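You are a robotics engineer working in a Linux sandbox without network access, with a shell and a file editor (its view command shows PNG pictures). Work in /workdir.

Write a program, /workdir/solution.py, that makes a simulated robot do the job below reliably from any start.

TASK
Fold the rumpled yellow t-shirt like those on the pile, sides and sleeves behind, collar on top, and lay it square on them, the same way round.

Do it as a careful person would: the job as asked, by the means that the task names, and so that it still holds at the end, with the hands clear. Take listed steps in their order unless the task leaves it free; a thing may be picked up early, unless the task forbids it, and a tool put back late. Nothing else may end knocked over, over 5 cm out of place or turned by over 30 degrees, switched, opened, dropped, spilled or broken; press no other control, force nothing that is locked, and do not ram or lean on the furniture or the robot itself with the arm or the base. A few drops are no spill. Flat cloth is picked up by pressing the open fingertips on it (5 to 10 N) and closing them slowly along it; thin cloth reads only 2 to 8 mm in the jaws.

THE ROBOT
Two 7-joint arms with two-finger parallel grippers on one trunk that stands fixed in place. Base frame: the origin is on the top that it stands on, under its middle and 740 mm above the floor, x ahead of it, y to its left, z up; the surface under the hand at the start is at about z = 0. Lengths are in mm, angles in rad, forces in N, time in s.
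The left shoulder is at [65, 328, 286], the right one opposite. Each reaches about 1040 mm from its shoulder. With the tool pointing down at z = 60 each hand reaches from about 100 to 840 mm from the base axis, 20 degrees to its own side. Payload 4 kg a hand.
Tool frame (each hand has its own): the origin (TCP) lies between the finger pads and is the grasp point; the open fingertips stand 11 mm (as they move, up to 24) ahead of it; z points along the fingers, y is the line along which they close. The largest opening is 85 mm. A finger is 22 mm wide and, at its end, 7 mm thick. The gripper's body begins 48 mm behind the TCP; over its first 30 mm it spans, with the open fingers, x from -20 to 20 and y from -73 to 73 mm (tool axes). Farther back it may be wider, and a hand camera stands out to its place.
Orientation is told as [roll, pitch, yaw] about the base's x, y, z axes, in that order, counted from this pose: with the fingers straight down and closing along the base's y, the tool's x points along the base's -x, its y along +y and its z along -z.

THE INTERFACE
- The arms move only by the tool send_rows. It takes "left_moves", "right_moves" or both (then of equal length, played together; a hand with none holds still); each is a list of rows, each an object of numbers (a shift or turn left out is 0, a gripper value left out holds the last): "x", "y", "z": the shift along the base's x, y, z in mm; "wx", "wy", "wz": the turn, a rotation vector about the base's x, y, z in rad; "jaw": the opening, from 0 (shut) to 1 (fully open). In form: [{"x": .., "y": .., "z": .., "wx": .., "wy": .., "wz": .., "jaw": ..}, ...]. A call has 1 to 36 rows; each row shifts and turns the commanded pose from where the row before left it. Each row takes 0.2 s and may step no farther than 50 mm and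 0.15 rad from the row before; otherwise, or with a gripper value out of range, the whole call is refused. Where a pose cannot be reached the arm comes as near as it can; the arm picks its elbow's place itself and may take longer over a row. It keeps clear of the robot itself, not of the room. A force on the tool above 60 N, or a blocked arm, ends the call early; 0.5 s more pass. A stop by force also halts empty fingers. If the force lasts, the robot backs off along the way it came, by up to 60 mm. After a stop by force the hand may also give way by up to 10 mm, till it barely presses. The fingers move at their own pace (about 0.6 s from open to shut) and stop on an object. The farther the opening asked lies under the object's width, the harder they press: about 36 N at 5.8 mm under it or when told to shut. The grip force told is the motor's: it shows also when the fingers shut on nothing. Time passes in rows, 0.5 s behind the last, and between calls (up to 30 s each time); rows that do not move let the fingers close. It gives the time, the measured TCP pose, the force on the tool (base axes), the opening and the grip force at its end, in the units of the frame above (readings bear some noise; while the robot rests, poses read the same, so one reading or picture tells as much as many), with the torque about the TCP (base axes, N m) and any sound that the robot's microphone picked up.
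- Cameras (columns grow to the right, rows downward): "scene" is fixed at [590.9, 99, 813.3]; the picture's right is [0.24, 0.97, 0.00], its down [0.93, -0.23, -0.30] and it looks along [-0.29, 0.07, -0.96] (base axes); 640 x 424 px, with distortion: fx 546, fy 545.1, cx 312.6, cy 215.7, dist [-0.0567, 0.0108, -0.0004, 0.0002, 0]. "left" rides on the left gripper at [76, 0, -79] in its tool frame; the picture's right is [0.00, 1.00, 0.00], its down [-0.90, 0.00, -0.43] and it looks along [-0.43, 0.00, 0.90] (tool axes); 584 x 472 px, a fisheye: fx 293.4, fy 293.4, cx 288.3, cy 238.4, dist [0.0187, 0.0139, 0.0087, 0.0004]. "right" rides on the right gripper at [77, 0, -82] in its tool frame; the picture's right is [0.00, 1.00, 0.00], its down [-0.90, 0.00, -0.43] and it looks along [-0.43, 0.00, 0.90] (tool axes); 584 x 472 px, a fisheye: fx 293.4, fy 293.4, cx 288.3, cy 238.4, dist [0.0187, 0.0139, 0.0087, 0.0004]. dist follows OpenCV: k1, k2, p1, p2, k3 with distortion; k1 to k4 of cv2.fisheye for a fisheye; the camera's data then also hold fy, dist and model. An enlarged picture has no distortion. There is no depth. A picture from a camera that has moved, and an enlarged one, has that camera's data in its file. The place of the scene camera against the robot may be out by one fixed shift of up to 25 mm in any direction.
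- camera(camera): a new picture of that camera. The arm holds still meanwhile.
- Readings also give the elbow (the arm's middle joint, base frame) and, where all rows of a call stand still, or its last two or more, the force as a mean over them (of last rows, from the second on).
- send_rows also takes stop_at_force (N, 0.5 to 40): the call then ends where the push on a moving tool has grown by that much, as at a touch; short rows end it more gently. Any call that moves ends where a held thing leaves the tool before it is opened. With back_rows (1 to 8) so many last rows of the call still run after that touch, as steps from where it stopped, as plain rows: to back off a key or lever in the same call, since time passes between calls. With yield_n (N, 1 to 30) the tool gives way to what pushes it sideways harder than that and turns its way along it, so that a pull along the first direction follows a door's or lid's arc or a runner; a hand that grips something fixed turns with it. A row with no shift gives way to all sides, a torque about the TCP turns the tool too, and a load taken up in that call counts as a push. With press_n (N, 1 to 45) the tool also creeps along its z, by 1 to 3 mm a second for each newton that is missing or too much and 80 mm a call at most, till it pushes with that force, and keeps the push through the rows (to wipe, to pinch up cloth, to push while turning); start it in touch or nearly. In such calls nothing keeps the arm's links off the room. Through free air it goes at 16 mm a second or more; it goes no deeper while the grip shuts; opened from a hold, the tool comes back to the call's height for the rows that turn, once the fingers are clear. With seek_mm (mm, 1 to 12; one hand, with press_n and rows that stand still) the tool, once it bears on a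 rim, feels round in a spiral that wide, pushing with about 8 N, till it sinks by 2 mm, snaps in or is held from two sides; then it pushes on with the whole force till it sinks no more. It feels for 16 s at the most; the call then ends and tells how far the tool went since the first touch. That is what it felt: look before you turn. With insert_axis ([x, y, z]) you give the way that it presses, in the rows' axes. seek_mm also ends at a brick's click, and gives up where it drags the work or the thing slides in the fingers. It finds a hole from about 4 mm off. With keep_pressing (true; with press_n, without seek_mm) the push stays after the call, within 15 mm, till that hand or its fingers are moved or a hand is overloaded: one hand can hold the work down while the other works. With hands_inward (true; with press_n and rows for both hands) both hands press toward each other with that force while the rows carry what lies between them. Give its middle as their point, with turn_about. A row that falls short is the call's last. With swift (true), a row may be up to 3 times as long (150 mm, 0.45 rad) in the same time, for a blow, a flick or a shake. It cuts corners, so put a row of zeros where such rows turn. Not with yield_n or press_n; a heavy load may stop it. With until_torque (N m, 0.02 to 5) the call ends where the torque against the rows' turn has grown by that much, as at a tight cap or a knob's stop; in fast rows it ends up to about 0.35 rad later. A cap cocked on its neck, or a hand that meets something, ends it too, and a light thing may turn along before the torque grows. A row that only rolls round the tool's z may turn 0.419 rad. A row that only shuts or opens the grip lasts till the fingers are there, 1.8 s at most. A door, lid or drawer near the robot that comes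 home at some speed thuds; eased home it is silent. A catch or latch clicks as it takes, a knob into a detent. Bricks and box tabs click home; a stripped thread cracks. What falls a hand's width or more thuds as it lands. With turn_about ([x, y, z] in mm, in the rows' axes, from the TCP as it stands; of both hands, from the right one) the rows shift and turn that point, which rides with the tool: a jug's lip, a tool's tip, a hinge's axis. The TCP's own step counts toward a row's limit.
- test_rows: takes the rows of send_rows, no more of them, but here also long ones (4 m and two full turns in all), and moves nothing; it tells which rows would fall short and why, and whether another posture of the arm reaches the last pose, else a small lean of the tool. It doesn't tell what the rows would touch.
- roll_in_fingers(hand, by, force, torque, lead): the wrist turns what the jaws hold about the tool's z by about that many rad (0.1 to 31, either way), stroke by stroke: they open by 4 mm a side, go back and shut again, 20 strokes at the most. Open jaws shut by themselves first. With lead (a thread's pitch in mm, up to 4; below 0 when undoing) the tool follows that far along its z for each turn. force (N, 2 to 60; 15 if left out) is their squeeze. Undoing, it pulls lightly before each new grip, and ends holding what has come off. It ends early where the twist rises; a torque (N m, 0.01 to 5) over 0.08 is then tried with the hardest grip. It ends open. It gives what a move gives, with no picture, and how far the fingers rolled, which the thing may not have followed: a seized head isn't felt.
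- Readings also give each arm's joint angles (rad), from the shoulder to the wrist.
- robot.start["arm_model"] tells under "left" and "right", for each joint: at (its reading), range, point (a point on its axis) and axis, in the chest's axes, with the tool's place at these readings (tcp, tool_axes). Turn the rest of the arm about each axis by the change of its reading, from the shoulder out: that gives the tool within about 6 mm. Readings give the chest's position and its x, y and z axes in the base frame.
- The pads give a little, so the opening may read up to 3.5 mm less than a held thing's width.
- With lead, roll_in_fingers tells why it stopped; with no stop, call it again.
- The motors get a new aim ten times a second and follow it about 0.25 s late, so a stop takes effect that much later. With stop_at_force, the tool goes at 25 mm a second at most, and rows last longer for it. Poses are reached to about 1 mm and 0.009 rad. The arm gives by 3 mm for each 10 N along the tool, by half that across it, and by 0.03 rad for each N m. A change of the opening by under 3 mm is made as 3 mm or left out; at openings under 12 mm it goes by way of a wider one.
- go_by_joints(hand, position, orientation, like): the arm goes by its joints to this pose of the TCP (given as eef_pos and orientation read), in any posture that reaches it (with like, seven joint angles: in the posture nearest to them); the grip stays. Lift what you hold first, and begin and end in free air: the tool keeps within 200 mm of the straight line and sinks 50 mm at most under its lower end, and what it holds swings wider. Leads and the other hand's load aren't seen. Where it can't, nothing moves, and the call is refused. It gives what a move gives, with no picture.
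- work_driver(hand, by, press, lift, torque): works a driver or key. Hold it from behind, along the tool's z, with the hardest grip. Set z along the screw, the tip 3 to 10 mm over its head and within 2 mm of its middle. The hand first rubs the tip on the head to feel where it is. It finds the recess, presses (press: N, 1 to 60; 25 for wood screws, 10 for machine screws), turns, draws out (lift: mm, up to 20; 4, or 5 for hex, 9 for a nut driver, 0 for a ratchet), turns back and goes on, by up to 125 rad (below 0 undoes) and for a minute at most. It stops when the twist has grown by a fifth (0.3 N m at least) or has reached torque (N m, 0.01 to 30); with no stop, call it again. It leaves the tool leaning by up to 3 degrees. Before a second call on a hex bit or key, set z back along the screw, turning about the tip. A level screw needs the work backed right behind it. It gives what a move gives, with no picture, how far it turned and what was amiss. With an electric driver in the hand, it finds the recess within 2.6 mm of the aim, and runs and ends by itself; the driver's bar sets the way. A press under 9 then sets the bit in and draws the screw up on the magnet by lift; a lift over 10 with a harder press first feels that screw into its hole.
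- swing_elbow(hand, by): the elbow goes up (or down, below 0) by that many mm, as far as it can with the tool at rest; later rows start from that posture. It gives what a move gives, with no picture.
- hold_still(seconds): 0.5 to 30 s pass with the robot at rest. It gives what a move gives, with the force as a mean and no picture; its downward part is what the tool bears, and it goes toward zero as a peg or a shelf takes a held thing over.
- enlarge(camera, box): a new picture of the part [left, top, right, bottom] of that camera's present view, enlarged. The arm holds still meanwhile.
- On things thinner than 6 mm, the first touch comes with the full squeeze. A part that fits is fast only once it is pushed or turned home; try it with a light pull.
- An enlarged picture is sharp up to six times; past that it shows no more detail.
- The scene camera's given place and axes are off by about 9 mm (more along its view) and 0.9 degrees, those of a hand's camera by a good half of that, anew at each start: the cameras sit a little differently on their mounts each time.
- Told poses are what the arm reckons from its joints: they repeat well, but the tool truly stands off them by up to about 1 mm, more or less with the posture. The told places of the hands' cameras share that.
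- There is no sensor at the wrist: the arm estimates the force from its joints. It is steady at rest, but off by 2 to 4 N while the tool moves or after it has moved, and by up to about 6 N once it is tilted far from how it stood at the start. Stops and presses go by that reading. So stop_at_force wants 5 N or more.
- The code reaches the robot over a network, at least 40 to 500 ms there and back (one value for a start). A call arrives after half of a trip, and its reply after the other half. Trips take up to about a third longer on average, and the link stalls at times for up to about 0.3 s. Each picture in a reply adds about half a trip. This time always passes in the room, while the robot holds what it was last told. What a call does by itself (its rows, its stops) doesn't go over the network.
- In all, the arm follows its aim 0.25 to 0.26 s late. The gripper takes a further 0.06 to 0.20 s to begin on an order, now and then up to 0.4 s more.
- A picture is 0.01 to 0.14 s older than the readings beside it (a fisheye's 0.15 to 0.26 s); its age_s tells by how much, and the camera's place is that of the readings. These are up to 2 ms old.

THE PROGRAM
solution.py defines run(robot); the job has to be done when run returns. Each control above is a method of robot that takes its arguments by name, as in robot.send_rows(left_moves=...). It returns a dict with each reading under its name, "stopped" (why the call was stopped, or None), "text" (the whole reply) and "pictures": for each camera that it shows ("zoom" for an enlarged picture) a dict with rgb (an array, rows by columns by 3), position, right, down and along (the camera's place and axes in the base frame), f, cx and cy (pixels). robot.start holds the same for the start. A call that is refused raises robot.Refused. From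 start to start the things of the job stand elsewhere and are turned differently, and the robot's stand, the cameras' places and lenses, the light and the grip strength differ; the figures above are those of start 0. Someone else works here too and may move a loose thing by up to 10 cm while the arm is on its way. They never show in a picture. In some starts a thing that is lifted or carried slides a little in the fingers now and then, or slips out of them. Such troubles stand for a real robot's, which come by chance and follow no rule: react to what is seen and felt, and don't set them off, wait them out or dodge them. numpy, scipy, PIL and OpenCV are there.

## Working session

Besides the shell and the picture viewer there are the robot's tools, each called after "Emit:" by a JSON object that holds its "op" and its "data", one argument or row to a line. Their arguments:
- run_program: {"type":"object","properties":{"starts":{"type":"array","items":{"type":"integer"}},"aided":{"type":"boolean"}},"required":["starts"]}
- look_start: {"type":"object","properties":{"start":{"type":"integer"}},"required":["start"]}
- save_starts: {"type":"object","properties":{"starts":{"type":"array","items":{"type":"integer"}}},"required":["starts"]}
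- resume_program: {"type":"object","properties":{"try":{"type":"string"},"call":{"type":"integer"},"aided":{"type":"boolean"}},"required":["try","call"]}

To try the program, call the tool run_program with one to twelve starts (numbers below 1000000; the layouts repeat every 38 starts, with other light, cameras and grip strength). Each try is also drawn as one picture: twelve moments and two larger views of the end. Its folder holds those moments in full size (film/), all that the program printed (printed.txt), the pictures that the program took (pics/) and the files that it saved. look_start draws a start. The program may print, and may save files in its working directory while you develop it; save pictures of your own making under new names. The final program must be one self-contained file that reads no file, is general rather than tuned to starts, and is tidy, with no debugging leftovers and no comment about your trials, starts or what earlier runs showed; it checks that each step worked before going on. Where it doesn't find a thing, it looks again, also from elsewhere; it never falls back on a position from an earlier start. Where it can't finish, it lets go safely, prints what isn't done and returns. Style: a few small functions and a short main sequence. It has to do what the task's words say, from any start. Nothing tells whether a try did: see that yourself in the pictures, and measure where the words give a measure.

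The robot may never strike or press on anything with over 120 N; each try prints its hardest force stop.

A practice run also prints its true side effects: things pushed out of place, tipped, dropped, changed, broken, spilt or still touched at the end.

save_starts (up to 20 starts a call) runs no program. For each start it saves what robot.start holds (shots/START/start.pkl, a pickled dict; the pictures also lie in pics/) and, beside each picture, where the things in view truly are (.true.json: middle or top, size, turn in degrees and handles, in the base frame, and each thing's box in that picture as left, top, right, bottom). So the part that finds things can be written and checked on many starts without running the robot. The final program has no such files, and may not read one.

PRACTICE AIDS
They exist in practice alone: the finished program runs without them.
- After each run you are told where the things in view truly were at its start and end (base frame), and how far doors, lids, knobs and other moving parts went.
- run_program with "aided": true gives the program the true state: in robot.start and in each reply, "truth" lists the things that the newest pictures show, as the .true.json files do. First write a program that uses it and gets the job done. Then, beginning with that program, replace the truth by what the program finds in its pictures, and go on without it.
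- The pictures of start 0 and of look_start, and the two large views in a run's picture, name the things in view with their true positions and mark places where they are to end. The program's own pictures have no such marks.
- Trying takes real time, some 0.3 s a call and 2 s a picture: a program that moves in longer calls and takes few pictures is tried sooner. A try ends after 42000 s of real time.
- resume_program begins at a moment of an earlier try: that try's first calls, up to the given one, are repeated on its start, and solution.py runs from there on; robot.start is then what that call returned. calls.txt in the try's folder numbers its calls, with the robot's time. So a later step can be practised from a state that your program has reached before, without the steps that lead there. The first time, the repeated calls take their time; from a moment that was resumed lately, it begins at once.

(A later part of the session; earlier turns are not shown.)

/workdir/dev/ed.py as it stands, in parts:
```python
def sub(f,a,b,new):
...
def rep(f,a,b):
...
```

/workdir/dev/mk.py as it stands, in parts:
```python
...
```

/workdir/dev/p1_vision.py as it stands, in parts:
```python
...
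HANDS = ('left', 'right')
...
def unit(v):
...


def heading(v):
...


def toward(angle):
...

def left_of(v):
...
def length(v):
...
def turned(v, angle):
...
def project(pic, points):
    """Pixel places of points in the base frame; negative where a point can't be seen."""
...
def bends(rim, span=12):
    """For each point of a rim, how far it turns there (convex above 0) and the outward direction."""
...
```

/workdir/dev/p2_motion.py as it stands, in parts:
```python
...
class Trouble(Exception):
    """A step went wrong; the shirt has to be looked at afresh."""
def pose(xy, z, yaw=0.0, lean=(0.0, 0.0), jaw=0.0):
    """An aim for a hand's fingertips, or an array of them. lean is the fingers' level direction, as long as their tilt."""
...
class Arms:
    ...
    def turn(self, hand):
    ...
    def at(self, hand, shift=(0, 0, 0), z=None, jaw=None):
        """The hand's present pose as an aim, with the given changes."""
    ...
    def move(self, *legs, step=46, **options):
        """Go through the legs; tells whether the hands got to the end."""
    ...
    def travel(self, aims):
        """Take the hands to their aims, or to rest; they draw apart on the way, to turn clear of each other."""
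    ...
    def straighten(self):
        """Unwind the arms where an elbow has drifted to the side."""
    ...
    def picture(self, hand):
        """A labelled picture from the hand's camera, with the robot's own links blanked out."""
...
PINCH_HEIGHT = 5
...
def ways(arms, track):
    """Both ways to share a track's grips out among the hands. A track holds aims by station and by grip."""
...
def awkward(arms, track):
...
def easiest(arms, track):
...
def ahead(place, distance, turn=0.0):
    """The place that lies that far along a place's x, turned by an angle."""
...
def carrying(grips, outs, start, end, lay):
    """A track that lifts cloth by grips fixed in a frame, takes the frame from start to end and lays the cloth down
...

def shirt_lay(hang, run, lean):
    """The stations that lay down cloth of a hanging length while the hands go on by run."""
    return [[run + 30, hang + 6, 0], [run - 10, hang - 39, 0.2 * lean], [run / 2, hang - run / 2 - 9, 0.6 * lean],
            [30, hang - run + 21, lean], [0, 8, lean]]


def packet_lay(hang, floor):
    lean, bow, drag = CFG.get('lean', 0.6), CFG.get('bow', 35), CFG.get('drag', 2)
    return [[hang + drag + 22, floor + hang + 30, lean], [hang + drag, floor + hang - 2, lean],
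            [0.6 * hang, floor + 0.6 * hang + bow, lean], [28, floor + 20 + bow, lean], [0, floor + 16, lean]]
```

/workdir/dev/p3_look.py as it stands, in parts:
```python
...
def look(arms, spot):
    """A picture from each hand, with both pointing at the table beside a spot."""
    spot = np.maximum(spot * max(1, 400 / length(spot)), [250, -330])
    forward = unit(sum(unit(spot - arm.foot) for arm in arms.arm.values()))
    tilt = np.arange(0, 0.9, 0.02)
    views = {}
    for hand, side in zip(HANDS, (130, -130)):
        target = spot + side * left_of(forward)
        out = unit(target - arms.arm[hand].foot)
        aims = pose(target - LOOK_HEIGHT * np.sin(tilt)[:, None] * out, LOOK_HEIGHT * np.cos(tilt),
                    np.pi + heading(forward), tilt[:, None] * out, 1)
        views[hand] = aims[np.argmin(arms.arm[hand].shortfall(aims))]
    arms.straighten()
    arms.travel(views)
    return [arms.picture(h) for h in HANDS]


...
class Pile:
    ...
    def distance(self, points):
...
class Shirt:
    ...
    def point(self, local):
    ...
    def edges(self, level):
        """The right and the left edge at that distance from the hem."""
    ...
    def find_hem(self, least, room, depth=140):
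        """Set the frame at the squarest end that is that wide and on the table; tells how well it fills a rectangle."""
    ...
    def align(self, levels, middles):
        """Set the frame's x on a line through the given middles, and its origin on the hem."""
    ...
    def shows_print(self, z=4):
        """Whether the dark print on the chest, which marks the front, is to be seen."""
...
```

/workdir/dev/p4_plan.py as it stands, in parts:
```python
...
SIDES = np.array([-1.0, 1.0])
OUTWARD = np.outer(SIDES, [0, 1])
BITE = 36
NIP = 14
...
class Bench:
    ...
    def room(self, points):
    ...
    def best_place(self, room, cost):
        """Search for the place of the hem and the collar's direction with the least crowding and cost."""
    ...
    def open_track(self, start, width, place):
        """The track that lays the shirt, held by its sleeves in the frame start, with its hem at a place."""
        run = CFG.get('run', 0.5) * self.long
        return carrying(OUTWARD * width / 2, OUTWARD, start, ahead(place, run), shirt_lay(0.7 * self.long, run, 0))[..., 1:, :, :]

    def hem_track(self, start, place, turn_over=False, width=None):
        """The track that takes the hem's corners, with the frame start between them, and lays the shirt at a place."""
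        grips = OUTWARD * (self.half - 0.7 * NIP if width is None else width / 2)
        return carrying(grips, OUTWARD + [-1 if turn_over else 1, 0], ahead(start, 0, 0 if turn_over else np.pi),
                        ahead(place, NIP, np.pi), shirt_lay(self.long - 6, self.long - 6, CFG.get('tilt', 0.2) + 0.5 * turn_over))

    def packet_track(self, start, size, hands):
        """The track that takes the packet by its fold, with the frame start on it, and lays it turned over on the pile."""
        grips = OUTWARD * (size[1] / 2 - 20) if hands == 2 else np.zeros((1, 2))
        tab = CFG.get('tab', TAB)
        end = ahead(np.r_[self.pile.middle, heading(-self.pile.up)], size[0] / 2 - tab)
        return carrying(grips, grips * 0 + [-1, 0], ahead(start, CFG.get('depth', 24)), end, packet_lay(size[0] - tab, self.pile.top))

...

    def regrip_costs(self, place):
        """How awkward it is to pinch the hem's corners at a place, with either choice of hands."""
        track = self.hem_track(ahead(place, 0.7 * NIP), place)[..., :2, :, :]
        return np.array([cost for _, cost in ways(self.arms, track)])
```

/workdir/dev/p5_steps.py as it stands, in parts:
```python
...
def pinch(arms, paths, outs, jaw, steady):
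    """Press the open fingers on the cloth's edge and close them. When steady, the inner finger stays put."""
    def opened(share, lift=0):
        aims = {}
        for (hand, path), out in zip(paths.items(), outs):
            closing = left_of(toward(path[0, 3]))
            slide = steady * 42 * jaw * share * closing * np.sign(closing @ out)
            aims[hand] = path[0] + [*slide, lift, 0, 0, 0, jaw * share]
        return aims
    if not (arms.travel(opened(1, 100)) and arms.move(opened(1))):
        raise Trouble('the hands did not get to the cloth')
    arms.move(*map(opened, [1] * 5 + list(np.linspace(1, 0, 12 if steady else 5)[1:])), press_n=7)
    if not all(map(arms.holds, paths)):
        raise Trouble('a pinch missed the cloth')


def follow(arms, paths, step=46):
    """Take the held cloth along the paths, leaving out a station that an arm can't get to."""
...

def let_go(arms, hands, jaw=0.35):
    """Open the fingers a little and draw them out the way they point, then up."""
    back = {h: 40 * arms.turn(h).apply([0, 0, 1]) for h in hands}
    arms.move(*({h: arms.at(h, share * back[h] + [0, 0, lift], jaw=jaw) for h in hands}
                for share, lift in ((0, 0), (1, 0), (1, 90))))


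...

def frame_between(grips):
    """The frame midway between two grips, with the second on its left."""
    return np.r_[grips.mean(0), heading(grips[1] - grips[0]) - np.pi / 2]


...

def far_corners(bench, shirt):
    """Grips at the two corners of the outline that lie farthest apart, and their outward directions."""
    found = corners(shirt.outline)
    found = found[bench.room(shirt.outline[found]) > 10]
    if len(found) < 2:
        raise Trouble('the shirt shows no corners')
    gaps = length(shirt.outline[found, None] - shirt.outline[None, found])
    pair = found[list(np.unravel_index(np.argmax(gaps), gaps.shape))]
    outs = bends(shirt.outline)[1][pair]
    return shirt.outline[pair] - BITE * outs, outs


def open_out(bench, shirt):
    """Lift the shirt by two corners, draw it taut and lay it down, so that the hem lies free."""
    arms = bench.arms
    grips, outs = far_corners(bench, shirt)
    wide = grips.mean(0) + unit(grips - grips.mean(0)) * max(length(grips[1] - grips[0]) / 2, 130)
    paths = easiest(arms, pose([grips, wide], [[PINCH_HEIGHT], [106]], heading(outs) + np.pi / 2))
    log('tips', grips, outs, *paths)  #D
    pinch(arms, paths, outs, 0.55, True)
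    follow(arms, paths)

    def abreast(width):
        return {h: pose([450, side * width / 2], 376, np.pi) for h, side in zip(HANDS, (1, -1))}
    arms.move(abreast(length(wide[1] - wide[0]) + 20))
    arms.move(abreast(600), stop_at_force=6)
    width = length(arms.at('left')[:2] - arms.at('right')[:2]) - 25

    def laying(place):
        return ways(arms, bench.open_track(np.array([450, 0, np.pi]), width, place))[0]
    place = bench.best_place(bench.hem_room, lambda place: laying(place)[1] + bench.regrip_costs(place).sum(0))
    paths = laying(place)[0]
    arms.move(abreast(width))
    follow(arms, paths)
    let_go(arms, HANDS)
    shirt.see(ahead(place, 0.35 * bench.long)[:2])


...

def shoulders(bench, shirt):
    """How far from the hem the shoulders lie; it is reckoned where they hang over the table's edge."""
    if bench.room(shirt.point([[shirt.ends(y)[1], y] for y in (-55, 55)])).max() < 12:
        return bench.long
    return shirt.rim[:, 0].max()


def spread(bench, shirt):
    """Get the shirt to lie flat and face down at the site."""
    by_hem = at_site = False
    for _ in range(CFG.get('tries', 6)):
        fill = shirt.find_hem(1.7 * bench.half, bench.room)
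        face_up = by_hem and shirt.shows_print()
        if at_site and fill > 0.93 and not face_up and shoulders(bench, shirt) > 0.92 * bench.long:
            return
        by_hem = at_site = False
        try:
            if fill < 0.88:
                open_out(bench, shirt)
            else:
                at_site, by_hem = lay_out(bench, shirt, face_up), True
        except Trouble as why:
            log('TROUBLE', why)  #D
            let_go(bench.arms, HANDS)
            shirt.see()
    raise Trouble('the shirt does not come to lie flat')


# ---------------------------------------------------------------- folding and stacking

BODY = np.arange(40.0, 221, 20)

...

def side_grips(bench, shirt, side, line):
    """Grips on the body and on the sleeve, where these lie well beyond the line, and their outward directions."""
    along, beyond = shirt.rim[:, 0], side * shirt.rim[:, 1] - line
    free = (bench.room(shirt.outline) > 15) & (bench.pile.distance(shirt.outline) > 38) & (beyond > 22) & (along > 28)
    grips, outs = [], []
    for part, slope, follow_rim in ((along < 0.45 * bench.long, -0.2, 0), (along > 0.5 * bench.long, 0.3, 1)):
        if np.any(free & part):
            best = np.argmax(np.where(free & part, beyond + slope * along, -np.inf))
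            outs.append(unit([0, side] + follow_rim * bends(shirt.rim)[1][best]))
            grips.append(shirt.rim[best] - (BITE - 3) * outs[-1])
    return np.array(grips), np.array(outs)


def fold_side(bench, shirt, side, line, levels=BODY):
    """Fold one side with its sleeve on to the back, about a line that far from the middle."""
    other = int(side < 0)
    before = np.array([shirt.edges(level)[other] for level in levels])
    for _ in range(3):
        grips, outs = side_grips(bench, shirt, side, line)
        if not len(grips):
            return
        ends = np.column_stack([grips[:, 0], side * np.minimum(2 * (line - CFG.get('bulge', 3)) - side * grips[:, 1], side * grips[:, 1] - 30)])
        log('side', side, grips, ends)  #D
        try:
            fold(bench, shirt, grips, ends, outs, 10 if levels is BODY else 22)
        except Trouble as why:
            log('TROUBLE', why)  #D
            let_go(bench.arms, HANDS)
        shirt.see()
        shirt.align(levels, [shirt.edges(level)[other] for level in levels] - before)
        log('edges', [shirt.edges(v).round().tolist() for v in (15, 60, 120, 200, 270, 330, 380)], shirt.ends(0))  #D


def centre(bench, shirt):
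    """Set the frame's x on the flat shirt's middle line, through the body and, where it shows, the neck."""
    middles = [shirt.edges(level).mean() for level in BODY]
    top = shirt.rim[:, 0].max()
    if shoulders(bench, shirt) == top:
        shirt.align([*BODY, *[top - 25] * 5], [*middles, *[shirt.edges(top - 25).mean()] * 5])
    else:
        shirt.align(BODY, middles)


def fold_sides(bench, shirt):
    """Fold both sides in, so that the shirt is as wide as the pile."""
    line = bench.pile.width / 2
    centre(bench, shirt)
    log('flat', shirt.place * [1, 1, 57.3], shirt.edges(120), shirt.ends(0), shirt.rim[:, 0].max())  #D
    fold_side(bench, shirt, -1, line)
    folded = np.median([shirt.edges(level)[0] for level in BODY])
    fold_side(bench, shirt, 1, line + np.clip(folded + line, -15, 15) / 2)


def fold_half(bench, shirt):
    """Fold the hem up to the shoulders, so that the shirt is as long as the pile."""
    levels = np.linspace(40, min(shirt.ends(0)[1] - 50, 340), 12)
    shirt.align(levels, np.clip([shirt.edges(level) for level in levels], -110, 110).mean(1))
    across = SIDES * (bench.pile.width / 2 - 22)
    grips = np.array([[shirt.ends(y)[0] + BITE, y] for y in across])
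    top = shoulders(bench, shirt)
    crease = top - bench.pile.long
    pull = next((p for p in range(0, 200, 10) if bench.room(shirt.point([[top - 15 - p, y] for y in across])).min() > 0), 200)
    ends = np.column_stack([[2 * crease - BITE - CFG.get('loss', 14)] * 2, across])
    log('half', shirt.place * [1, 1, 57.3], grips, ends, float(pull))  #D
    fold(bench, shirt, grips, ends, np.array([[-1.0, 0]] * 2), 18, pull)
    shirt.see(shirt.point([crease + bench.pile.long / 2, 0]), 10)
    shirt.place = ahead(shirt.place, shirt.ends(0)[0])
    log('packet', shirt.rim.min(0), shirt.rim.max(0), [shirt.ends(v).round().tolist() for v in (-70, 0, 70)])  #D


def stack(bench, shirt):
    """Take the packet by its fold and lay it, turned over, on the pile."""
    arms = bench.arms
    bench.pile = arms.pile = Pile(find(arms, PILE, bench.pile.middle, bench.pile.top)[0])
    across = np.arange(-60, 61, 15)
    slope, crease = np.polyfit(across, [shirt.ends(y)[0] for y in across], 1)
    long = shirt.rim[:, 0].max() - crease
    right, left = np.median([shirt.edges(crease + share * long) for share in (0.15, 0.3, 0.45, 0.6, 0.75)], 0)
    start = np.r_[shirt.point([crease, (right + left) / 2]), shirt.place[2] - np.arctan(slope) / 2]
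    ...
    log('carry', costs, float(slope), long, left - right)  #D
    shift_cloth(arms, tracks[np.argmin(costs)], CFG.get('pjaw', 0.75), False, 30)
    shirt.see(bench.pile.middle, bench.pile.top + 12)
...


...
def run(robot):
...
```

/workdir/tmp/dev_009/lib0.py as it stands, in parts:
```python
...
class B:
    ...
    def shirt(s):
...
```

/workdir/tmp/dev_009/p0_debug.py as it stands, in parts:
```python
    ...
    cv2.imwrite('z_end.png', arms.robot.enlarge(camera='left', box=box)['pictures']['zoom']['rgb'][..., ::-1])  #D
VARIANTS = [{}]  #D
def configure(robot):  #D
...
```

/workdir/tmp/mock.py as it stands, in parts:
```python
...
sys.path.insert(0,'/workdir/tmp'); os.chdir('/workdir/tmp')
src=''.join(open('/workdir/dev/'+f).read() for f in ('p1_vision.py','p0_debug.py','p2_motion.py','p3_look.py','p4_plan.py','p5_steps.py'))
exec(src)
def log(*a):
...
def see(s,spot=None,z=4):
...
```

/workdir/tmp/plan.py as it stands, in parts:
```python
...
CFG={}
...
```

View /workdir/tmp/v.png

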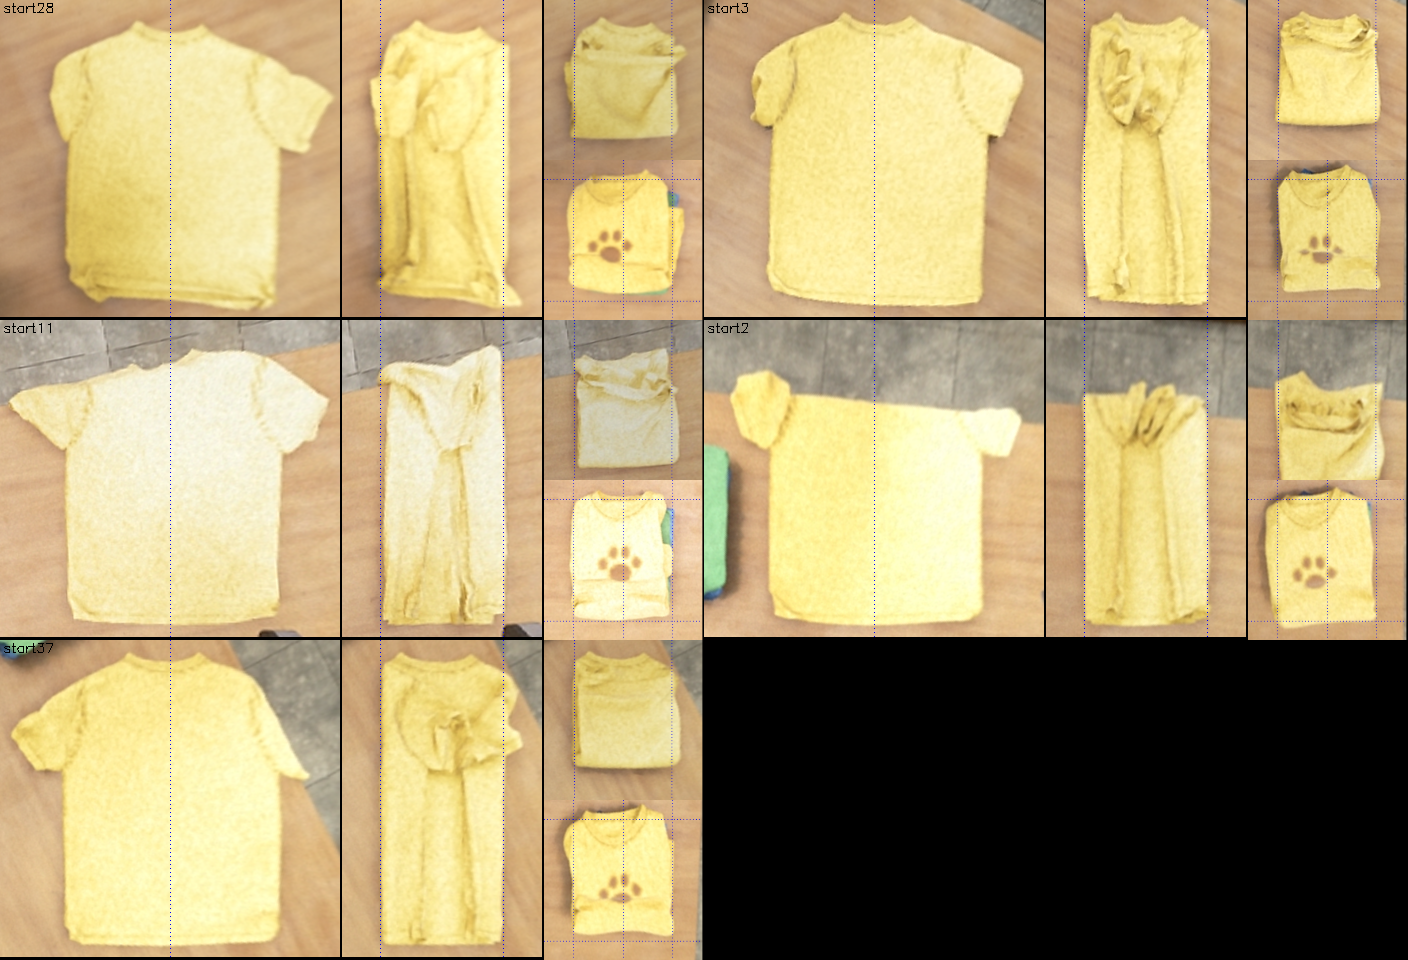

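```bash
cd /workdir/dev; cp -r . ../tmp/dev_012; cat ed.py; cat > e7.py <<'E'
from ed import *
rep('p2_motion.py','''def shirt_lay(hang, run, lean):
    """The stations that lay down cloth of a hanging length while the hands go on by run."""
    return [[run + 30, hang + 6, 0], [run - 10''','''def shirt_lay(hang, run, lean, spare=0):
    """The stations that lay down cloth of a hanging length, or longer by spare, while the hands go on by run."""
    return [[run + 30 + spare, hang + 6 + spare, 0], [run - 10''')
rep('p2_motion.py','[0, floor + 16, lean]]',"[0, floor + CFG.get('high', 16), lean]]")
rep('p4_plan.py',"shirt_lay(0.7 * self.long, run, 0))","shirt_lay(0.7 * self.long, run, 0, 65))")
sub('p4_plan.py','    def hem_track','    def packet_track(','''    def hem_track(self, start, place, width=None):
        """The track that takes the hem's corners, with the frame start between them, and lays the shirt at a place."""
        grips = OUTWARD * (self.half - 0.7 * NIP if width is None else width / 2)
        return carrying(grips, OUTWARD + [1, 0], ahead(start, 0, np.pi), ahead(place, NIP, np.pi),
                        shirt_lay(self.long - 6, self.long - 6, CFG.get('tilt', 0.2)))

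''')
rep('p4_plan.py',"size[0] / 2 - tab)","size[0] / 2 - tab + CFG.get('shift', 20))")
s=open('p4_plan.py').read(); s=s[:s.index('    def regrip_costs')]+'''    def regrip_cost(self, place):
        """How awkward it is to take the shirt on to the site from a place, if its hem lands a little to either side."""
        places = [ahead(ahead(ahead(place, -20, np.pi / 2), side), 0, -np.pi / 2) for side in (-30, 30)]
        return sum(awkward(self.arms, self.hem_track(start, self.site)[..., :5, :, :]) for start in places) / 2
'''
open('p4_plan.py','w').write(s)
rep('p5_steps.py','''    if not (arms.travel(opened(1, 100))''','''    arms.straighten()
    if not (arms.travel(opened(1, 100))''')
sub('p5_steps.py','def let_go','def frame_between','''def let_go(arms, hands, jaw=0.35, away=None):
    """Open the fingers a little and draw them out, the way they point unless told otherwise, then up."""
    back = {h: 40 * arms.turn(h).apply([0, 0, 1]) if away is None else away for h in hands}
    arms.move(*({h: arms.at(h, share * back[h] + [0, 0, lift], jaw=jaw) for h in hands}
                for share, lift in ((0, 0), (1, 0), (1, 90))))


def shift_cloth(arms, track, jaw=0.55, steady=True, step=46, away=None):
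    """Pinch at the start of a track, follow it and let go."""
    paths = easiest(arms, track)
    log('track', __import__('inspect').stack()[1].function, float(awkward(arms, track)), *[f'{h}: {np.round(p[0], 2).tolist()} -> {np.round(p[-1], 2).tolist()}' for h, p in paths.items()])  #D
    pinch(arms, paths, toward(track[0, :, 3] - np.pi / 2), jaw, steady)
    follow(arms, paths, step=step)
    let_go(arms, paths, jaw - 0.2 if away is None else 0.35, away)


''')
sub('p5_steps.py','def open_out','def shoulders','''def sleeves(bench, shirt):
    """Grips at both sleeves and their outward directions; at far corners where a sleeve can't be got at."""
    found = [edge_grip(bench, shirt, side, 0, True, 0) for side in SIDES]
    if None in found:
        return far_corners(bench, shirt)
    grips, outs = np.array(found).swapaxes(0, 1)
    return shirt.point(grips), turned(outs, shirt.place[2])


def open_out(bench, shirt, grips, outs, turn_over=None):
    """Lift the shirt by two grips, draw it taut and lay it down, so that the hem lies free."""
    arms = bench.arms
    wide = grips.mean(0) + unit(grips - grips.mean(0)) * max(length(grips[1] - grips[0]) / 2, 130)
    paths = easiest(arms, pose([grips, wide], [[PINCH_HEIGHT], [106]], heading(outs) + np.pi / 2))
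    way = 0 if turn_over is None else int((list(paths)[0] == 'right') != turn_over)
    log('tips', grips, outs, *paths, turn_over, way)  #D
    pinch(arms, paths, outs, 0.55, True)
    follow(arms, paths)

    def abreast(width):
        return {h: pose([450, side * width / 2], 376, np.pi) for h, side in zip(HANDS, (1, -1))}
    arms.move(abreast(length(wide[1] - wide[0]) + 20 if turn_over is None else 2.2 * bench.half))
    arms.move(abreast(600), stop_at_force=6)
    width = length(arms.at('left')[:2] - arms.at('right')[:2]) - 25

    def laying(place):
        return ways(arms, bench.open_track(np.array([450, 0, np.pi * (1 - way)]), width, place))[way]
    place = bench.best_place(bench.hem_room, lambda place: laying(place)[1] + bench.regrip_cost(place))
    paths = laying(place)[0]
    arms.move(abreast(width))
    follow(arms, paths)
    let_go(arms, HANDS)
    shirt.see(ahead(place, 0.35 * bench.long)[:2])


def lay_out(bench, shirt):
    """Take the hem's corners and lay the shirt at the site; tells whether the hands can do that from here."""
    arms, rim = bench.arms, shirt.rim
    tips = rim[[np.argmax(np.where(rim[:, 0] < 100, side * rim[:, 1] - rim[:, 0], -np.inf)) for side in SIDES]]
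    grips = shirt.point(tips - NIP * unit(OUTWARD - [1, 0]))
    track = bench.hem_track(frame_between(grips), bench.site, length(grips[1] - grips[0]) + CFG.get('taut', 4))
    log('hemcost', float(awkward(arms, track)))  #D
    if awkward(arms, track) > awkward(arms, bench.hem_track(bench.site, bench.site)) + 25:
        return False
    shift_cloth(arms, track, steady=False)
    shirt.see(ahead(bench.site, 0.45 * bench.long)[:2])
    return True


''')
sub('p5_steps.py','def spread','# ---------------------------------------------------------------- folding and','''def spread(bench, shirt):
    """Get the shirt to lie flat and face down at the site. The more tries it takes, the less is asked of its hem."""
    at_site = False
    for wanted in np.linspace(0.95, 0.9, CFG.get('tries', 9)):
        fill = shirt.find_hem(1.7 * bench.half, bench.room)
        face_up = at_site and shirt.shows_print()
        square = fill > wanted and not face_up
        if at_site and square and shoulders(bench, shirt) > wanted * bench.long:
            return
        try:
            at_site = square and lay_out(bench, shirt)
            if not at_site and fill > 0.85:
                open_out(bench, shirt, *sleeves(bench, shirt), face_up)
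            elif not at_site:
                open_out(bench, shirt, *far_corners(bench, shirt))
        except Trouble as why:
            log('TROUBLE', why)  #D
            at_site = False
            let_go(bench.arms, HANDS)
            shirt.see()
    raise Trouble('the shirt does not come to lie flat')


''')
rep('p5_steps.py','def far_corners','''def edge_grip(bench, shirt, side, line, upper, slope):
    """A grip on the upper or lower half, in the shirt's frame, where it lies well beyond a line; and its outward direction."""
    along, beyond = shirt.rim[:, 0], side * shirt.rim[:, 1] - line
    free = (bench.room(shirt.outline) > 15) & (bench.pile.distance(shirt.outline) > 38) & (beyond > 22) & (along > 28)
    free &= along > 0.5 * bench.long if upper else along < 0.45 * bench.long
    if not free.any():
        return None
    best = np.argmax(np.where(free, beyond + slope * along, -np.inf))
    out = unit([0, side] + upper * bends(shirt.rim)[1][best])
    return shirt.rim[best] - (BITE - 3) * out, out


def far_corners''')
sub('p5_steps.py','def side_grips','def fold_side(','')
rep('p5_steps.py','''        grips, outs = side_grips(bench, shirt, side, line)
        if not len(grips):
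            return
        ends = np.column_stack([grips[:, 0], side * np.minimum(2 * (line - CFG.get('bulge', 3)) - side * grips[:, 1], side * grips[:, 1] - 30)])
''','''        found = [g for upper in (False, True) if (g := edge_grip(bench, shirt, side, line, upper, 0.5 * upper - 0.2))]
        if not found:
            return
        grips, outs = np.array(found).swapaxes(0, 1)
        crease = line - np.interp(grips[:, 0] / bench.long, [0.1, 0.7], CFG.get('bulge', [6, 0]))
        ends = np.column_stack([grips[:, 0], side * np.minimum(2 * crease - side * grips[:, 1], side * grips[:, 1] - 30)])
''')
sub('p5_steps.py','def centre','def fold_sides','''def centre(bench, shirt):
    """Set the frame's x on the flat shirt's middle line, through the body and, where it shows, the neck."""
    shirt.align(BODY, [shirt.edges(level).mean() for level in BODY])
    rim = shirt.rim
    if shoulders(bench, shirt) == rim[:, 0].max():
        neck = rim[[np.argmax(np.where(abs(rim[:, 1] - 55 * side) < 40, rim[:, 0], 0)) for side in SIDES]].mean(0)
        log('neck', neck)  #D
        shirt.align([*BODY, *[neck[0]] * 5], [*0 * BODY, *[neck[1]] * 5])


''')
rep('p5_steps.py',"CFG.get('loss', 14)","CFG.get('loss', 32)")
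rep('p5_steps.py',"CFG.get('pjaw', 0.75), False, 30)","CFG.get('pjaw', 0.75), False, 30, np.r_[-60 * bench.pile.up, 10] if CFG.get('wipe') else None)")
rep('p0_debug.py',"VARIANTS = [{}]","""    out = unit(pile.middle - arms.arm['right'].foot); side = left_of(pile.up); side = side * np.sign(side @ out); d = unit(side + 0.4 * out)  #D
    if arms.travel({'right': pose(pile.middle - 240 * d, 70, heading(d) + np.pi, 1.1 * d, 1)}):  #D
        pic = arms.picture('right'); u, v = project(pic, np.r_[pile.middle, pile.top][None]); r = pic['f'] * 160 / length(pic['position'] - np.r_[pile.middle, 50])  #D
        box = [int(max(0, u[0] - r)), int(max(0, v[0] - r * 0.55)), int(min(583, u[0] + r)), int(min(471, v[0] + r * 0.55))]  #D
        cv2.imwrite('z_side.png', arms.robot.enlarge(camera='right', box=box)['pictures']['zoom']['rgb'][..., ::-1])  #D
    arms.travel({})  #D
VARIANTS = [{}]""")
E
python3 e7.py; python3 mk.py; cd ../tmp; cat mock.py | head -80; timeout 500 python3 mock.py 1 2>&1 | tail -32 | cut -c1-200
```

```text
def sub(f,a,b,new):
    s=open(f).read(); i=s.index(a); j=s.index(b,i) if b else len(s); open(f,'w').write(s[:i]+new+s[j:])
def rep(f,a,b):
    s=open(f).read(); assert s.count(a)==1,(f,a,s.count(a)); open(f,'w').write(s.replace(a,b))
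# ideal robot + scripted shirt outlines, to catch errors in the steps
import sys,pickle,numpy as np,cv2,os
sys.path.insert(0,'/workdir/tmp'); os.chdir('/workdir/tmp')
src=''.join(open('/workdir/dev/'+f).read() for f in ('p1_vision.py','p0_debug.py','p2_motion.py','p3_look.py','p4_plan.py','p5_steps.py'))
exec(src)
def log(*a):
    if not str(a[0]).startswith('  '): print(*[np.round(x,2).tolist() if isinstance(x,(np.ndarray,float)) else x for x in a])
def show(*a,**k): pass
show_bench=end_pictures=show
def variant(r): return 0
import plan
class Robot:
    class Refused(Exception): pass
    def __init__(s,n):
        s.start=pickle.load(open(f'/workdir/shots/{n}/start.pkl','rb')); s.r=dict(s.start); s.r['stopped']=None; s.r['text']=''; s.n=0
    def go_by_joints(s,hand,position,orientation,like): s.r=dict(s.r); s.r[hand+'_eef_pos']=position; s.r[hand+'_orientation']=orientation; return s.r
    def send_rows(s,**k):
        s.r=dict(s.r); s.r['stopped']=None
        for h in HANDS:
            rows=k.get(h+'_moves',[])
            if 'stop_at_force' in k: rows=rows[:len(rows)//2]; s.r['stopped']='force'
            for w in rows:
                assert np.linalg.norm([w['x'],w['y'],w['z']])<=50 and np.linalg.norm([w['wx'],w['wy'],w['wz']])<=.15 and 0<=w['jaw']<=1,w
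                s.r[h+'_eef_pos']=(np.array(s.r[h+'_eef_pos'])+[w['x'],w['y'],w['z']]).tolist()
                s.r[h+'_orientation']=(Rotation.from_rotvec([w['wx'],w['wy'],w['wz']])*Rotation.from_euler('xyz',s.r[h+'_orientation'])).as_euler('xyz').tolist()
                s.r[h+'_gripper_width']=max(3,85*w['jaw']); s.n+=1
        return s.r
    def camera(s,camera): return {'pictures':s.start['pictures']}
def poly(P): return cv2.fillPoly(np.zeros(SHAPE,'u1'),[((P-ORIGIN)/CELL)[:,::-1].astype('i4')],1)>0
H=np.array([[0,158],[262,158],[270,205],[330,195],[385,160],[428,60],[412,0.]]); FULL=np.vstack([H,(H*[1,-1])[::-1]])
n=int(sys.argv[1]); key=[k for k,v in plan.lay.items() if v==n][0]; room,pl=plan.world(*key); d=plan.L[n]
state={'P':None}
def find(arms,kind,spot,z):
    look(arms,np.array(spot,float)); return [None],poly(state['P'])&(room>0)
_Pile=Pile
def Pile(p):
    q=_Pile.__new__(_Pile); q.__dict__.update(pl.__dict__); return q
def calibrate(*a): pass
def patch(*a): return pl.distance(GRID)<0
def table_room(*a): return room
Shirt.shows_print=lambda s,z=4: False
t=d['tips']; e=left_of(unit(t[1]-t[0]))*70; state['P']=np.array([t[0],t.mean(0)+e,t[1],t.mean(0)-e])
_see=Shirt.see; last={}
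_ot,_ht=Bench.open_track,Bench.hem_track
def see(s,spot=None,z=4):
    import inspect; fr=inspect.stack()[1]; f=fr.function; v=fr.frame.f_locals
    W=lambda P,p:turned(P,p[2])+p[:2]
    if f=='open_out': state['P']=W(np.minimum(FULL,[275,999]),v['place'])
    if f=='lay_out': state['L']=FULL.copy(); state['pl']=v['place']
    if f=='fold_side': state['L'][:,1]=v['side']*np.minimum(v['side']*state['L'][:,1],92)
    if f=='fold_half': state['L'][:,0]=np.maximum(state['L'][:,0],206)
    if f=='stack': state['pl']=np.r_[pl.middle-pl.up*317,heading(pl.up)]
    if f in('lay_out','fold_side','fold_half','stack'): state['P']=W(state['L'],state['pl'])
    s.arms.seen={}; _see(s,spot,z)
Shirt.see=see
r=Robot(n); run(r); print('rows',r.n)
cfg {}
place [209.46, 10.96, -20.38] room 0.0 total 6.89
costs [1.56, 0.12, 0.13, 1.91, 3.17, 3.17, 60.15]
hem 0 [0.0, 0.0, 0.0] [0.0, 0.0] 557.99
tips [[530.1, -149.63], [460.01, 5.63]] [[0.41, -0.91], [-0.44, 0.9]] right left None 0
place [321.71, 123.03, -82.85] room 0.0 total 5.33
hem 1.0 [320.1, 123.05, -82.51] [-158.8, 158.66] 277.4
hemcost 1.38
track lay_out 1.38 left: [469.62, 130.9, 5.0, 2.49, 0.0, -0.0, 0.0] -> [274.6, 146.1, 8.0, 3.57, 0.1, 0.01, 0.0] right: [173.49, 91.64, 5.0, 4.06, 0.0, -0.0, 0.0] -> [170.57, -133.92, 8.0, 5.14, 0.14,
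CRASH Traceback (most recent call last):
  File "<string>", line 984, in run
  File "<string>", line 859, in spread
  File "<string>", line 838, in lay_out
  File "/workdir/tmp/mock.py", line 49, in see
    if f=='lay_out': state['L']=FULL.copy(); state['pl']=v['place']
                                                         ~^^^^^^^^^
KeyError: "local variable ''place'' is not defined"

rows 692
```

Emit:
{"op": "save_starts", "data": {
  "starts": [41,79,117,155,193]
}}

```text
shots/41: start.pkl, pics/000_scene.true.json, pics/000_right.true.json, pics/000_left.true.json
shots/79: start.pkl, pics/000_scene.true.json, pics/000_right.true.json, pics/000_left.true.json
shots/117: start.pkl, pics/000_scene.true.json, pics/000_right.true.json, pics/000_left.true.json
shots/155: start.pkl, pics/000_scene.true.json, pics/000_right.true.json, pics/000_left.true.json
shots/193: start.pkl, pics/000_scene.true.json, pics/000_right.true.json, pics/000_left.true.json
```

```bash
cd /workdir/tmp; sed -i "s/state\['L'\]=FULL.copy(); state\['pl'\]=v\['place'\]/state['L']=FULL.copy(); state['pl']=v['bench'].site/; s/^Shirt.shows_print=.*/_up=[True]*int(os.environ.get('UP',0)); Shirt.shows_print=lambda s,z=4: bool(_up and _up.pop())/" mock.py; UP=1 timeout 500 python3 mock.py 0 2>&1 | grep -vE "^(edges|track fold|side)" | cut -c1-220; for n in 13 5 18 20; do echo == $n; UP=1 python3 mock.py $n 2>&1 | grep -E "^(place|tips|hemcost|TROUBLE|CRASH|carry|costs)" | cut -c1-200; done
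```

```text
cfg {}
place [214.88, -11.53, 18.66] room 0.0 total 7.52
costs [1.55, 0.17, 0.15, 1.86, 3.8, 3.8, 60.01]
hem 0 [0.0, 0.0, 0.0] [0.0, 0.0] 600.2
tips [[567.47, 83.46], [410.22, 154.32]] [[0.91, -0.42], [-0.91, 0.42]] right left None 0
place [323.88, -116.49, 83.49] room 0.0 total 5.35
hem 0.99 [323.42, -120.02, 84.01] [-158.95, 158.18] 279.78
hemcost 1.4
track lay_out 1.4 left: [175.24, -89.33, 5.0, 2.24, 0.0, 0.0, 0.0] -> [180.37, 134.44, 8.0, 1.11, 0.13, 0.15, 0.0] right: [471.79, -124.91, 5.0, 3.81, 0.0, 0.0, 0.0] -> [275.92, -148.55, 8.0, 2.68, 0.1, -0.01, 0.0]
hem 1.0 [212.71, -11.91, 18.0] [-157.3, 158.44] 428.56
tips [[536.74, -85.38], [424.81, 240.83]] [[0.04, -1.0], [-0.58, 0.81]] right left True 0
place [323.95, -112.78, 84.33] room 0.0 total 5.22
hem 1.0 [322.43, -115.05, 84.01] [-158.2, 158.03] 277.75
hemcost 1.43
track lay_out 1.43 left: [175.45, -87.87, 5.0, 2.25, 0.0, 0.0, 0.0] -> [180.36, 134.45, 8.0, 1.11, 0.13, 0.15, 0.0] right: [472.6, -118.24, 5.0, 3.83, 0.0, 0.0, 0.0] -> [275.92, -148.56, 8.0, 2.68, 0.1, -0.01, 0.0]
hem 1.0 [212.71, -11.91, 18.0] [-157.3, 158.44] 428.56
neck [426.95, 1.38]
flat [213.86, -12.44, 18.68] [-157.67, 158.01] [0.19, 414.19] 427.36
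half [213.7, -13.17, 18.74] [[36.87, -70.5], [35.71, 70.5]] [[343.28, -70.5], [343.28, 70.5]] 0.0
packet [-0.41, -92.88] [221.5, 93.24] [[-0.0, 218.0], [-0.0, 208.0], [0.0, 219.0]]
carry [3.8, 60.01] 0.01 221.51 184.16
track stack 3.8 right: [454.61, -7.57, 5.0, 1.9, -0.0, 0.0, 0.0] -> [394.53, 402.6, 58.0, 2.36, -0.06, 0.37, 0.0] left: [408.67, 129.07, 5.0, 5.04, -0.0, 0.0, 0.0] -> [292.6, 504.53, 58.0, 5.5, -0.42, -0.42, 0.0]
end [-108.89, -91.92] [112.61, 91.92] fill 0.96
rows 2130
== 13
place [618.38, 80.66, -150.57] room 0.0 total 17.65
costs [1.13, 0.19, 0.19, 3.73, 12.42, 12.42, 60.66]
tips [[469.47, -243.0], [586.68, -115.82]] [[-0.69, -0.73], [0.66, 0.75]] right left None 0
place [466.06, 28.81, -193.71] room 0.0 total 0.02
hemcost 0.04
tips [[287.23, 91.31], [455.9, -209.58]] [[-0.25, 0.97], [0.71, -0.7]] left right True 1
place [354.39, 4.62, -85.69] room 0.0 total 3.62
hemcost 1.77
carry [12.4, 60.65] -0.01 221.11 184.93
== 5
place [237.74, 181.39, -37.14] room 8.98 total 24.59
costs [6.48, 0.02, 0.03, 3.55, 5.55, 5.55, 60.07]
tips [[257.77, -5.46], [299.84, 161.59]] [[-0.27, -0.96], [0.28, 0.96]] right left None 0
place [314.75, 140.48, -80.69] room 1.75 total 7.1
hemcost 4.75
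tips [[371.5, -115.39], [566.48, 146.15]] [[-0.97, -0.26], [0.39, 0.92]] right left True 0
place [309.14, 139.78, -80.68] room 1.54 total 6.93
hemcost 4.73
carry [3.64, 60.07] -0.01 111.39 185.13
== 18
place [210.42, 120.83, -40.39] room 16.59 total 40.31
costs [13.7, 0.02, 0.02, 4.17, 5.81, 5.81, 60.03]
tips [[200.61, -18.49], [178.52, 152.54]] [[0.15, -0.99], [-0.1, 1.0]] right left None 0
place [333.06, 80.55, -91.11] room 8.12 total 17.02
hemcost 13.46
tips [[321.23, -140.63], [535.81, 69.53]] [[-0.77, -0.64], [0.46, 0.89]] right left True 0
place [332.0, 77.48, -90.02] room 8.29 total 16.39
hemcost 13.24
carry [3.16, 60.0] 0.0 80.72 184.03
== 20
place [208.11, 19.85, -34.63] room 7.03 total 19.09
costs [4.47, 0.04, 0.03, 3.71, 3.8, 3.8, 60.06]
tips [[272.88, -144.31], [296.87, 24.82]] [[-0.1, -1.0], [0.13, 0.99]] right left None 0
place [321.38, 36.85, -94.95] room 0.78 total 16.1
hemcost 3.15
tips [[339.49, -278.18], [548.87, -14.04]] [[-0.77, -0.63], [0.63, 0.78]] right left True 0
place [324.29, 34.99, -95.65] room 0.81 total 15.37
hemcost 3.37
carry [2.41, 60.02] -0.01 131.12 184.72
```

```bash
cd /workdir/dev; python3 mk.py "{41:dict(wipe=1),79:dict(pjaw=0.5,depth=14,tab=42,shift=22),117:dict(drag=22),155:dict(bow=62),193:dict(high=32),0:dict(wipe=1),1:dict(pjaw=0.5,depth=14,tab=42,shift=22),5:dict(drag=22,high=26),20:dict(pjaw=0.5,depth=14,tab=42,shift=22,wipe=1)}"
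```

```text
(no output)
```

Emit:
{"op": "run_program", "data": {
  "starts": [3,41,79,117,155,193,0,1,13,5,20,18],
  "aided": true
}}

```text
start 3: the program ran to its end; ended at 352 s after 118 calls; force stops 0; side effects: none; picture: runs/014_start3/film.png
truly, at the start (base frame, mm): yellow t-shirt middle [535.0, -74.0, 32.0], its own corners (two of the hem, then the upper outer ends) [[487.0, -11.0, 1.0], [534.0, -67.0, 1.0], [480.0, -170.0, 1.0], [568.0, 14.0, 1.0]], the middle of its top edge [563.0, -157.0, 5.0], 21% lying open
truly, at the end (base frame, mm): yellow t-shirt middle [778.0, 189.0, 55.0], its own corners (two of the hem, then the upper outer ends) [[684.0, 208.0, 47.0], [771.0, 290.0, 49.0], [805.0, 256.0, 53.0], [758.0, 170.0, 56.0]], the middle of its top edge [689.0, 273.0, 44.0], 29% lying open

start 41: the program ran to its end; ended at 335 s after 115 calls; force stops 0; side effects: none; picture: runs/014_start41/film.png
truly, at the start (base frame, mm): yellow t-shirt middle [535.0, -74.0, 32.0], its own corners (two of the hem, then the upper outer ends) [[487.0, -11.0, 1.0], [534.0, -67.0, 1.0], [480.0, -170.0, 1.0], [568.0, 14.0, 1.0]], the middle of its top edge [563.0, -157.0, 5.0], 21% lying open; folded green t-shirt middle [752.0, 205.0, 31.0], turned 46.0 degrees; folded blue t-shirt middle [750.0, 218.0, 10.0], turned 44.0 degrees
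truly, at the end (base frame, mm): yellow t-shirt middle [785.0, 180.0, 54.0], its own corners (two of the hem, then the upper outer ends) [[688.0, 191.0, 49.0], [792.0, 274.0, 48.0], [819.0, 257.0, 58.0], [699.0, 151.0, 57.0]], the middle of its top edge [699.0, 272.0, 43.0], 30% lying open

start 79: the program ran to its end; ended at 287 s after 118 calls; force stops 0; side effects: none; picture: runs/014_start79/film.png
truly, at the start (base frame, mm): yellow t-shirt middle [535.0, -74.0, 32.0], its own corners (two of the hem, then the upper outer ends) [[487.0, -11.0, 1.0], [534.0, -67.0, 1.0], [480.0, -170.0, 1.0], [568.0, 14.0, 1.0]], the middle of its top edge [563.0, -157.0, 5.0], 21% lying open
truly, at the end (base frame, mm): yellow t-shirt middle [764.0, 191.0, 54.0], its own corners (two of the hem, then the upper outer ends) [[661.0, 196.0, 47.0], [778.0, 299.0, 47.0], [830.0, 272.0, 45.0], [701.0, 168.0, 50.0]], the middle of its top edge [669.0, 269.0, 43.0], 32% lying open

start 117: the program ran to its end; ended at 301 s after 112 calls; force stops 0; side effects: none; picture: runs/014_start117/film.png
truly, at the start (base frame, mm): yellow t-shirt middle [535.0, -74.0, 32.0], its own corners (two of the hem, then the upper outer ends) [[487.0, -11.0, 1.0], [534.0, -67.0, 1.0], [480.0, -170.0, 1.0], [568.0, 14.0, 1.0]], the middle of its top edge [563.0, -157.0, 5.0], 21% lying open; folded green t-shirt middle [752.0, 205.0, 31.0], turned 46.0 degrees; folded blue t-shirt middle [750.0, 218.0, 10.0], turned 44.0 degrees
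truly, at the end (base frame, mm): yellow t-shirt middle [781.0, 188.0, 55.0], its own corners (two of the hem, then the upper outer ends) [[686.0, 212.0, 54.0], [773.0, 288.0, 46.0], [830.0, 241.0, 56.0], [749.0, 164.0, 53.0]], the middle of its top edge [702.0, 280.0, 43.0], 29% lying open

start 155: the program ran to its end; ended at 378 s after 149 calls; force stops 0; side effects: none; picture: runs/014_start155/film.png
truly, at the start (base frame, mm): yellow t-shirt middle [535.0, -74.0, 32.0], its own corners (two of the hem, then the upper outer ends) [[487.0, -11.0, 1.0], [534.0, -67.0, 1.0], [480.0, -170.0, 1.0], [568.0, 14.0, 1.0]], the middle of its top edge [563.0, -157.0, 5.0], 21% lying open; folded green t-shirt middle [752.0, 205.0, 31.0], turned 46.0 degrees; folded blue t-shirt middle [750.0, 218.0, 10.0], turned 44.0 degrees
truly, at the end (base frame, mm): yellow t-shirt middle [793.0, 182.0, 59.0], its own corners (two of the hem, then the upper outer ends) [[724.0, 187.0, 48.0], [814.0, 292.0, 30.0], [838.0, 256.0, 52.0], [738.0, 149.0, 60.0]], the middle of its top edge [711.0, 271.0, 43.0], 26% lying open

start 193: the program ran to its end; ended at 434 s after 153 calls; force stops 0; side effects: none; picture: runs/014_start193/film.png
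truly, at the start (base frame, mm): yellow t-shirt middle [535.0, -74.0, 32.0], its own corners (two of the hem, then the upper outer ends) [[487.0, -11.0, 1.0], [534.0, -67.0, 1.0], [480.0, -170.0, 1.0], [568.0, 14.0, 1.0]], the middle of its top edge [563.0, -157.0, 5.0], 21% lying open; folded green t-shirt middle [752.0, 205.0, 31.0], turned 46.0 degrees; folded blue t-shirt middle [750.0, 218.0, 10.0], turned 44.0 degrees
truly, at the end (base frame, mm): yellow t-shirt middle [780.0, 178.0, 53.0], its own corners (two of the hem, then the upper outer ends) [[678.0, 182.0, 53.0], [778.0, 280.0, 50.0], [822.0, 272.0, 52.0], [772.0, 207.0, 60.0]], the middle of its top edge [688.0, 259.0, 43.0], 30% lying open

start 0: the program ran to its end; ended at 411 s after 162 calls; force stops 0; side effects: none; picture: runs/014_start0/film.png
truly, at the start (base frame, mm): yellow t-shirt middle [493.0, 134.0, 32.0], its own corners (two of the hem, then the upper outer ends) [[433.0, 82.0, 1.0], [486.0, 133.0, 1.0], [592.0, 85.0, 1.0], [403.0, 162.0, 1.0]], the middle of its top edge [574.0, 166.0, 5.0], 21% lying open; folded green t-shirt middle [290.0, 399.0, 31.0], turned 136.0 degrees; folded blue t-shirt middle [277.0, 396.0, 10.0], turned 134.0 degrees
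truly, at the end (base frame, mm): yellow t-shirt middle [343.0, 456.0, 55.0], its own corners (two of the hem, then the upper outer ends) [[348.0, 387.0, 43.0], [280.0, 452.0, 56.0], [279.0, 456.0, 61.0], [385.0, 394.0, 58.0]], the middle of its top edge [268.0, 343.0, 44.0], 29% lying open; folded green t-shirt middle [316.0, 421.0, 31.0], turned 141.0 degrees; folded blue t-shirt middle [304.0, 413.0, 10.0], turned 138.0 degrees

start 1: the program ran to its end; ended at 306 s after 118 calls; force stops 0; side effects: none; picture: runs/014_start1/film.png
truly, at the start (base frame, mm): yellow t-shirt middle [508.0, -63.0, 32.0], its own corners (two of the hem, then the upper outer ends) [[428.0, -61.0, 1.0], [501.0, -59.0, 1.0], [550.0, -165.0, 1.0], [459.0, 18.0, 1.0]], the middle of its top edge [590.0, -92.0, 5.0], 21% lying open; folded green t-shirt middle [537.0, 327.0, 31.0], turned 91.0 degrees; folded blue t-shirt middle [526.0, 334.0, 10.0], turned 89.0 degrees
truly, at the end (base frame, mm): yellow t-shirt middle [553.0, 325.0, 55.0], its own corners (two of the hem, then the upper outer ends) [[468.0, 273.0, 49.0], [474.0, 383.0, 54.0], [530.0, 336.0, 61.0], [557.0, 327.0, 56.0]], the middle of its top edge [432.0, 316.0, 43.0], 29% lying open; folded green t-shirt middle [537.0, 327.0, 31.0], turned 91.0 degrees; folded blue t-shirt middle [526.0, 334.0, 10.0], turned 89.0 degrees

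start 13: the program ran to its end; ended at 282 s after 111 calls; force stops 0; side effects: none; picture: runs/014_start13/film.png
truly, at the start (base frame, mm): yellow t-shirt middle [541.0, -187.0, 32.0], its own corners (two of the hem, then the upper outer ends) [[511.0, -113.0, 1.0], [542.0, -179.0, 1.0], [463.0, -265.0, 1.0], [596.0, -110.0, 1.0]], the middle of its top edge [546.0, -273.0, 5.0], 21% lying open
truly, at the end (base frame, mm): yellow t-shirt middle [869.0, -216.0, 56.0], its own corners (two of the hem, then the upper outer ends) [[782.0, -145.0, 10.0], [966.0, -131.0, 52.0], [937.0, -181.0, 68.0], [828.0, -215.0, 47.0]], the middle of its top edge [847.0, -111.0, 43.0], 28% lying open

start 5: the program ran to its end; ended at 324 s after 118 calls; force stops 0; side effects: none; picture: runs/014_start5/film.png
truly, at the start (base frame, mm): yellow t-shirt middle [294.0, 77.0, 32.0], its own corners (two of the hem, then the upper outer ends) [[233.0, 128.0, 1.0], [292.0, 84.0, 1.0], [262.0, -29.0, 1.0], [307.0, 171.0, 1.0]], the middle of its top edge [340.0, 3.0, 5.0], 21% lying open; folded green t-shirt middle [540.0, 346.0, 31.0], turned 46.0 degrees; folded blue t-shirt middle [538.0, 359.0, 10.0], turned 44.0 degrees
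truly, at the end (base frame, mm): yellow t-shirt middle [548.0, 324.0, 57.0], its own corners (two of the hem, then the upper outer ends) [[495.0, 280.0, 43.0], [576.0, 382.0, 44.0], [506.0, 382.0, 47.0], [481.0, 391.0, 48.0]], the middle of its top edge [468.0, 428.0, 44.0], 32% lying open; folded green t-shirt middle [540.0, 346.0, 31.0], turned 46.0 degrees; folded blue t-shirt middle [538.0, 359.0, 10.0], turned 44.0 degrees

start 20: the program ran to its end; ended at 369 s after 141 calls; force stops 0; side effects: none; picture: runs/014_start20/film.png
truly, at the start (base frame, mm): yellow t-shirt middle [300.0, -59.0, 32.0], its own corners (two of the hem, then the upper outer ends) [[234.0, -15.0, 1.0], [297.0, -52.0, 1.0], [280.0, -167.0, 1.0], [302.0, 36.0, 1.0]], the middle of its top edge [354.0, -127.0, 5.0], 21% lying open; folded green t-shirt middle [540.0, 205.0, 31.0], turned 46.0 degrees; folded blue t-shirt middle [538.0, 218.0, 10.0], turned 44.0 degrees
truly, at the end (base frame, mm): yellow t-shirt middle [560.0, 193.0, 55.0], its own corners (two of the hem, then the upper outer ends) [[481.0, 112.0, 21.0], [592.0, 226.0, 43.0], [508.0, 260.0, 43.0], [519.0, 251.0, 50.0]], the middle of its top edge [475.0, 299.0, 41.0], 34% lying open; folded green t-shirt middle [540.0, 205.0, 31.0], turned 46.0 degrees; folded blue t-shirt middle [538.0, 218.0, 10.0], turned 44.0 degrees

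start 18: the program ran to its end; ended at 239 s after 121 calls; force stops 0; side effects: toddler tee on the floor; picture: runs/014_start18/film.png
truly, at the start (base frame, mm): yellow t-shirt middle [205.0, 72.0, 32.0], its own corners (two of the hem, then the upper outer ends) [[129.0, 96.0, 1.0], [200.0, 78.0, 1.0], [215.0, -38.0, 1.0], [181.0, 164.0, 1.0]], the middle of its top edge [275.0, 20.0, 5.0], 21% lying open; folded green t-shirt middle [469.0, 276.0, 31.0], turned 46.0 degrees; folded blue t-shirt middle [467.0, 289.0, 10.0], turned 44.0 degrees
truly, at the end (base frame, mm): yellow t-shirt middle [421.0, -95.0, -720.0], its own corners (two of the hem, then the upper outer ends) [[452.0, -105.0, -728.0], [396.0, -191.0, -738.0], [314.0, -224.0, -739.0], [500.0, -85.0, -739.0]], the middle of its top edge [335.0, -171.0, -738.0], 24% lying open
Not done: the shirt does not come to lie flat
```

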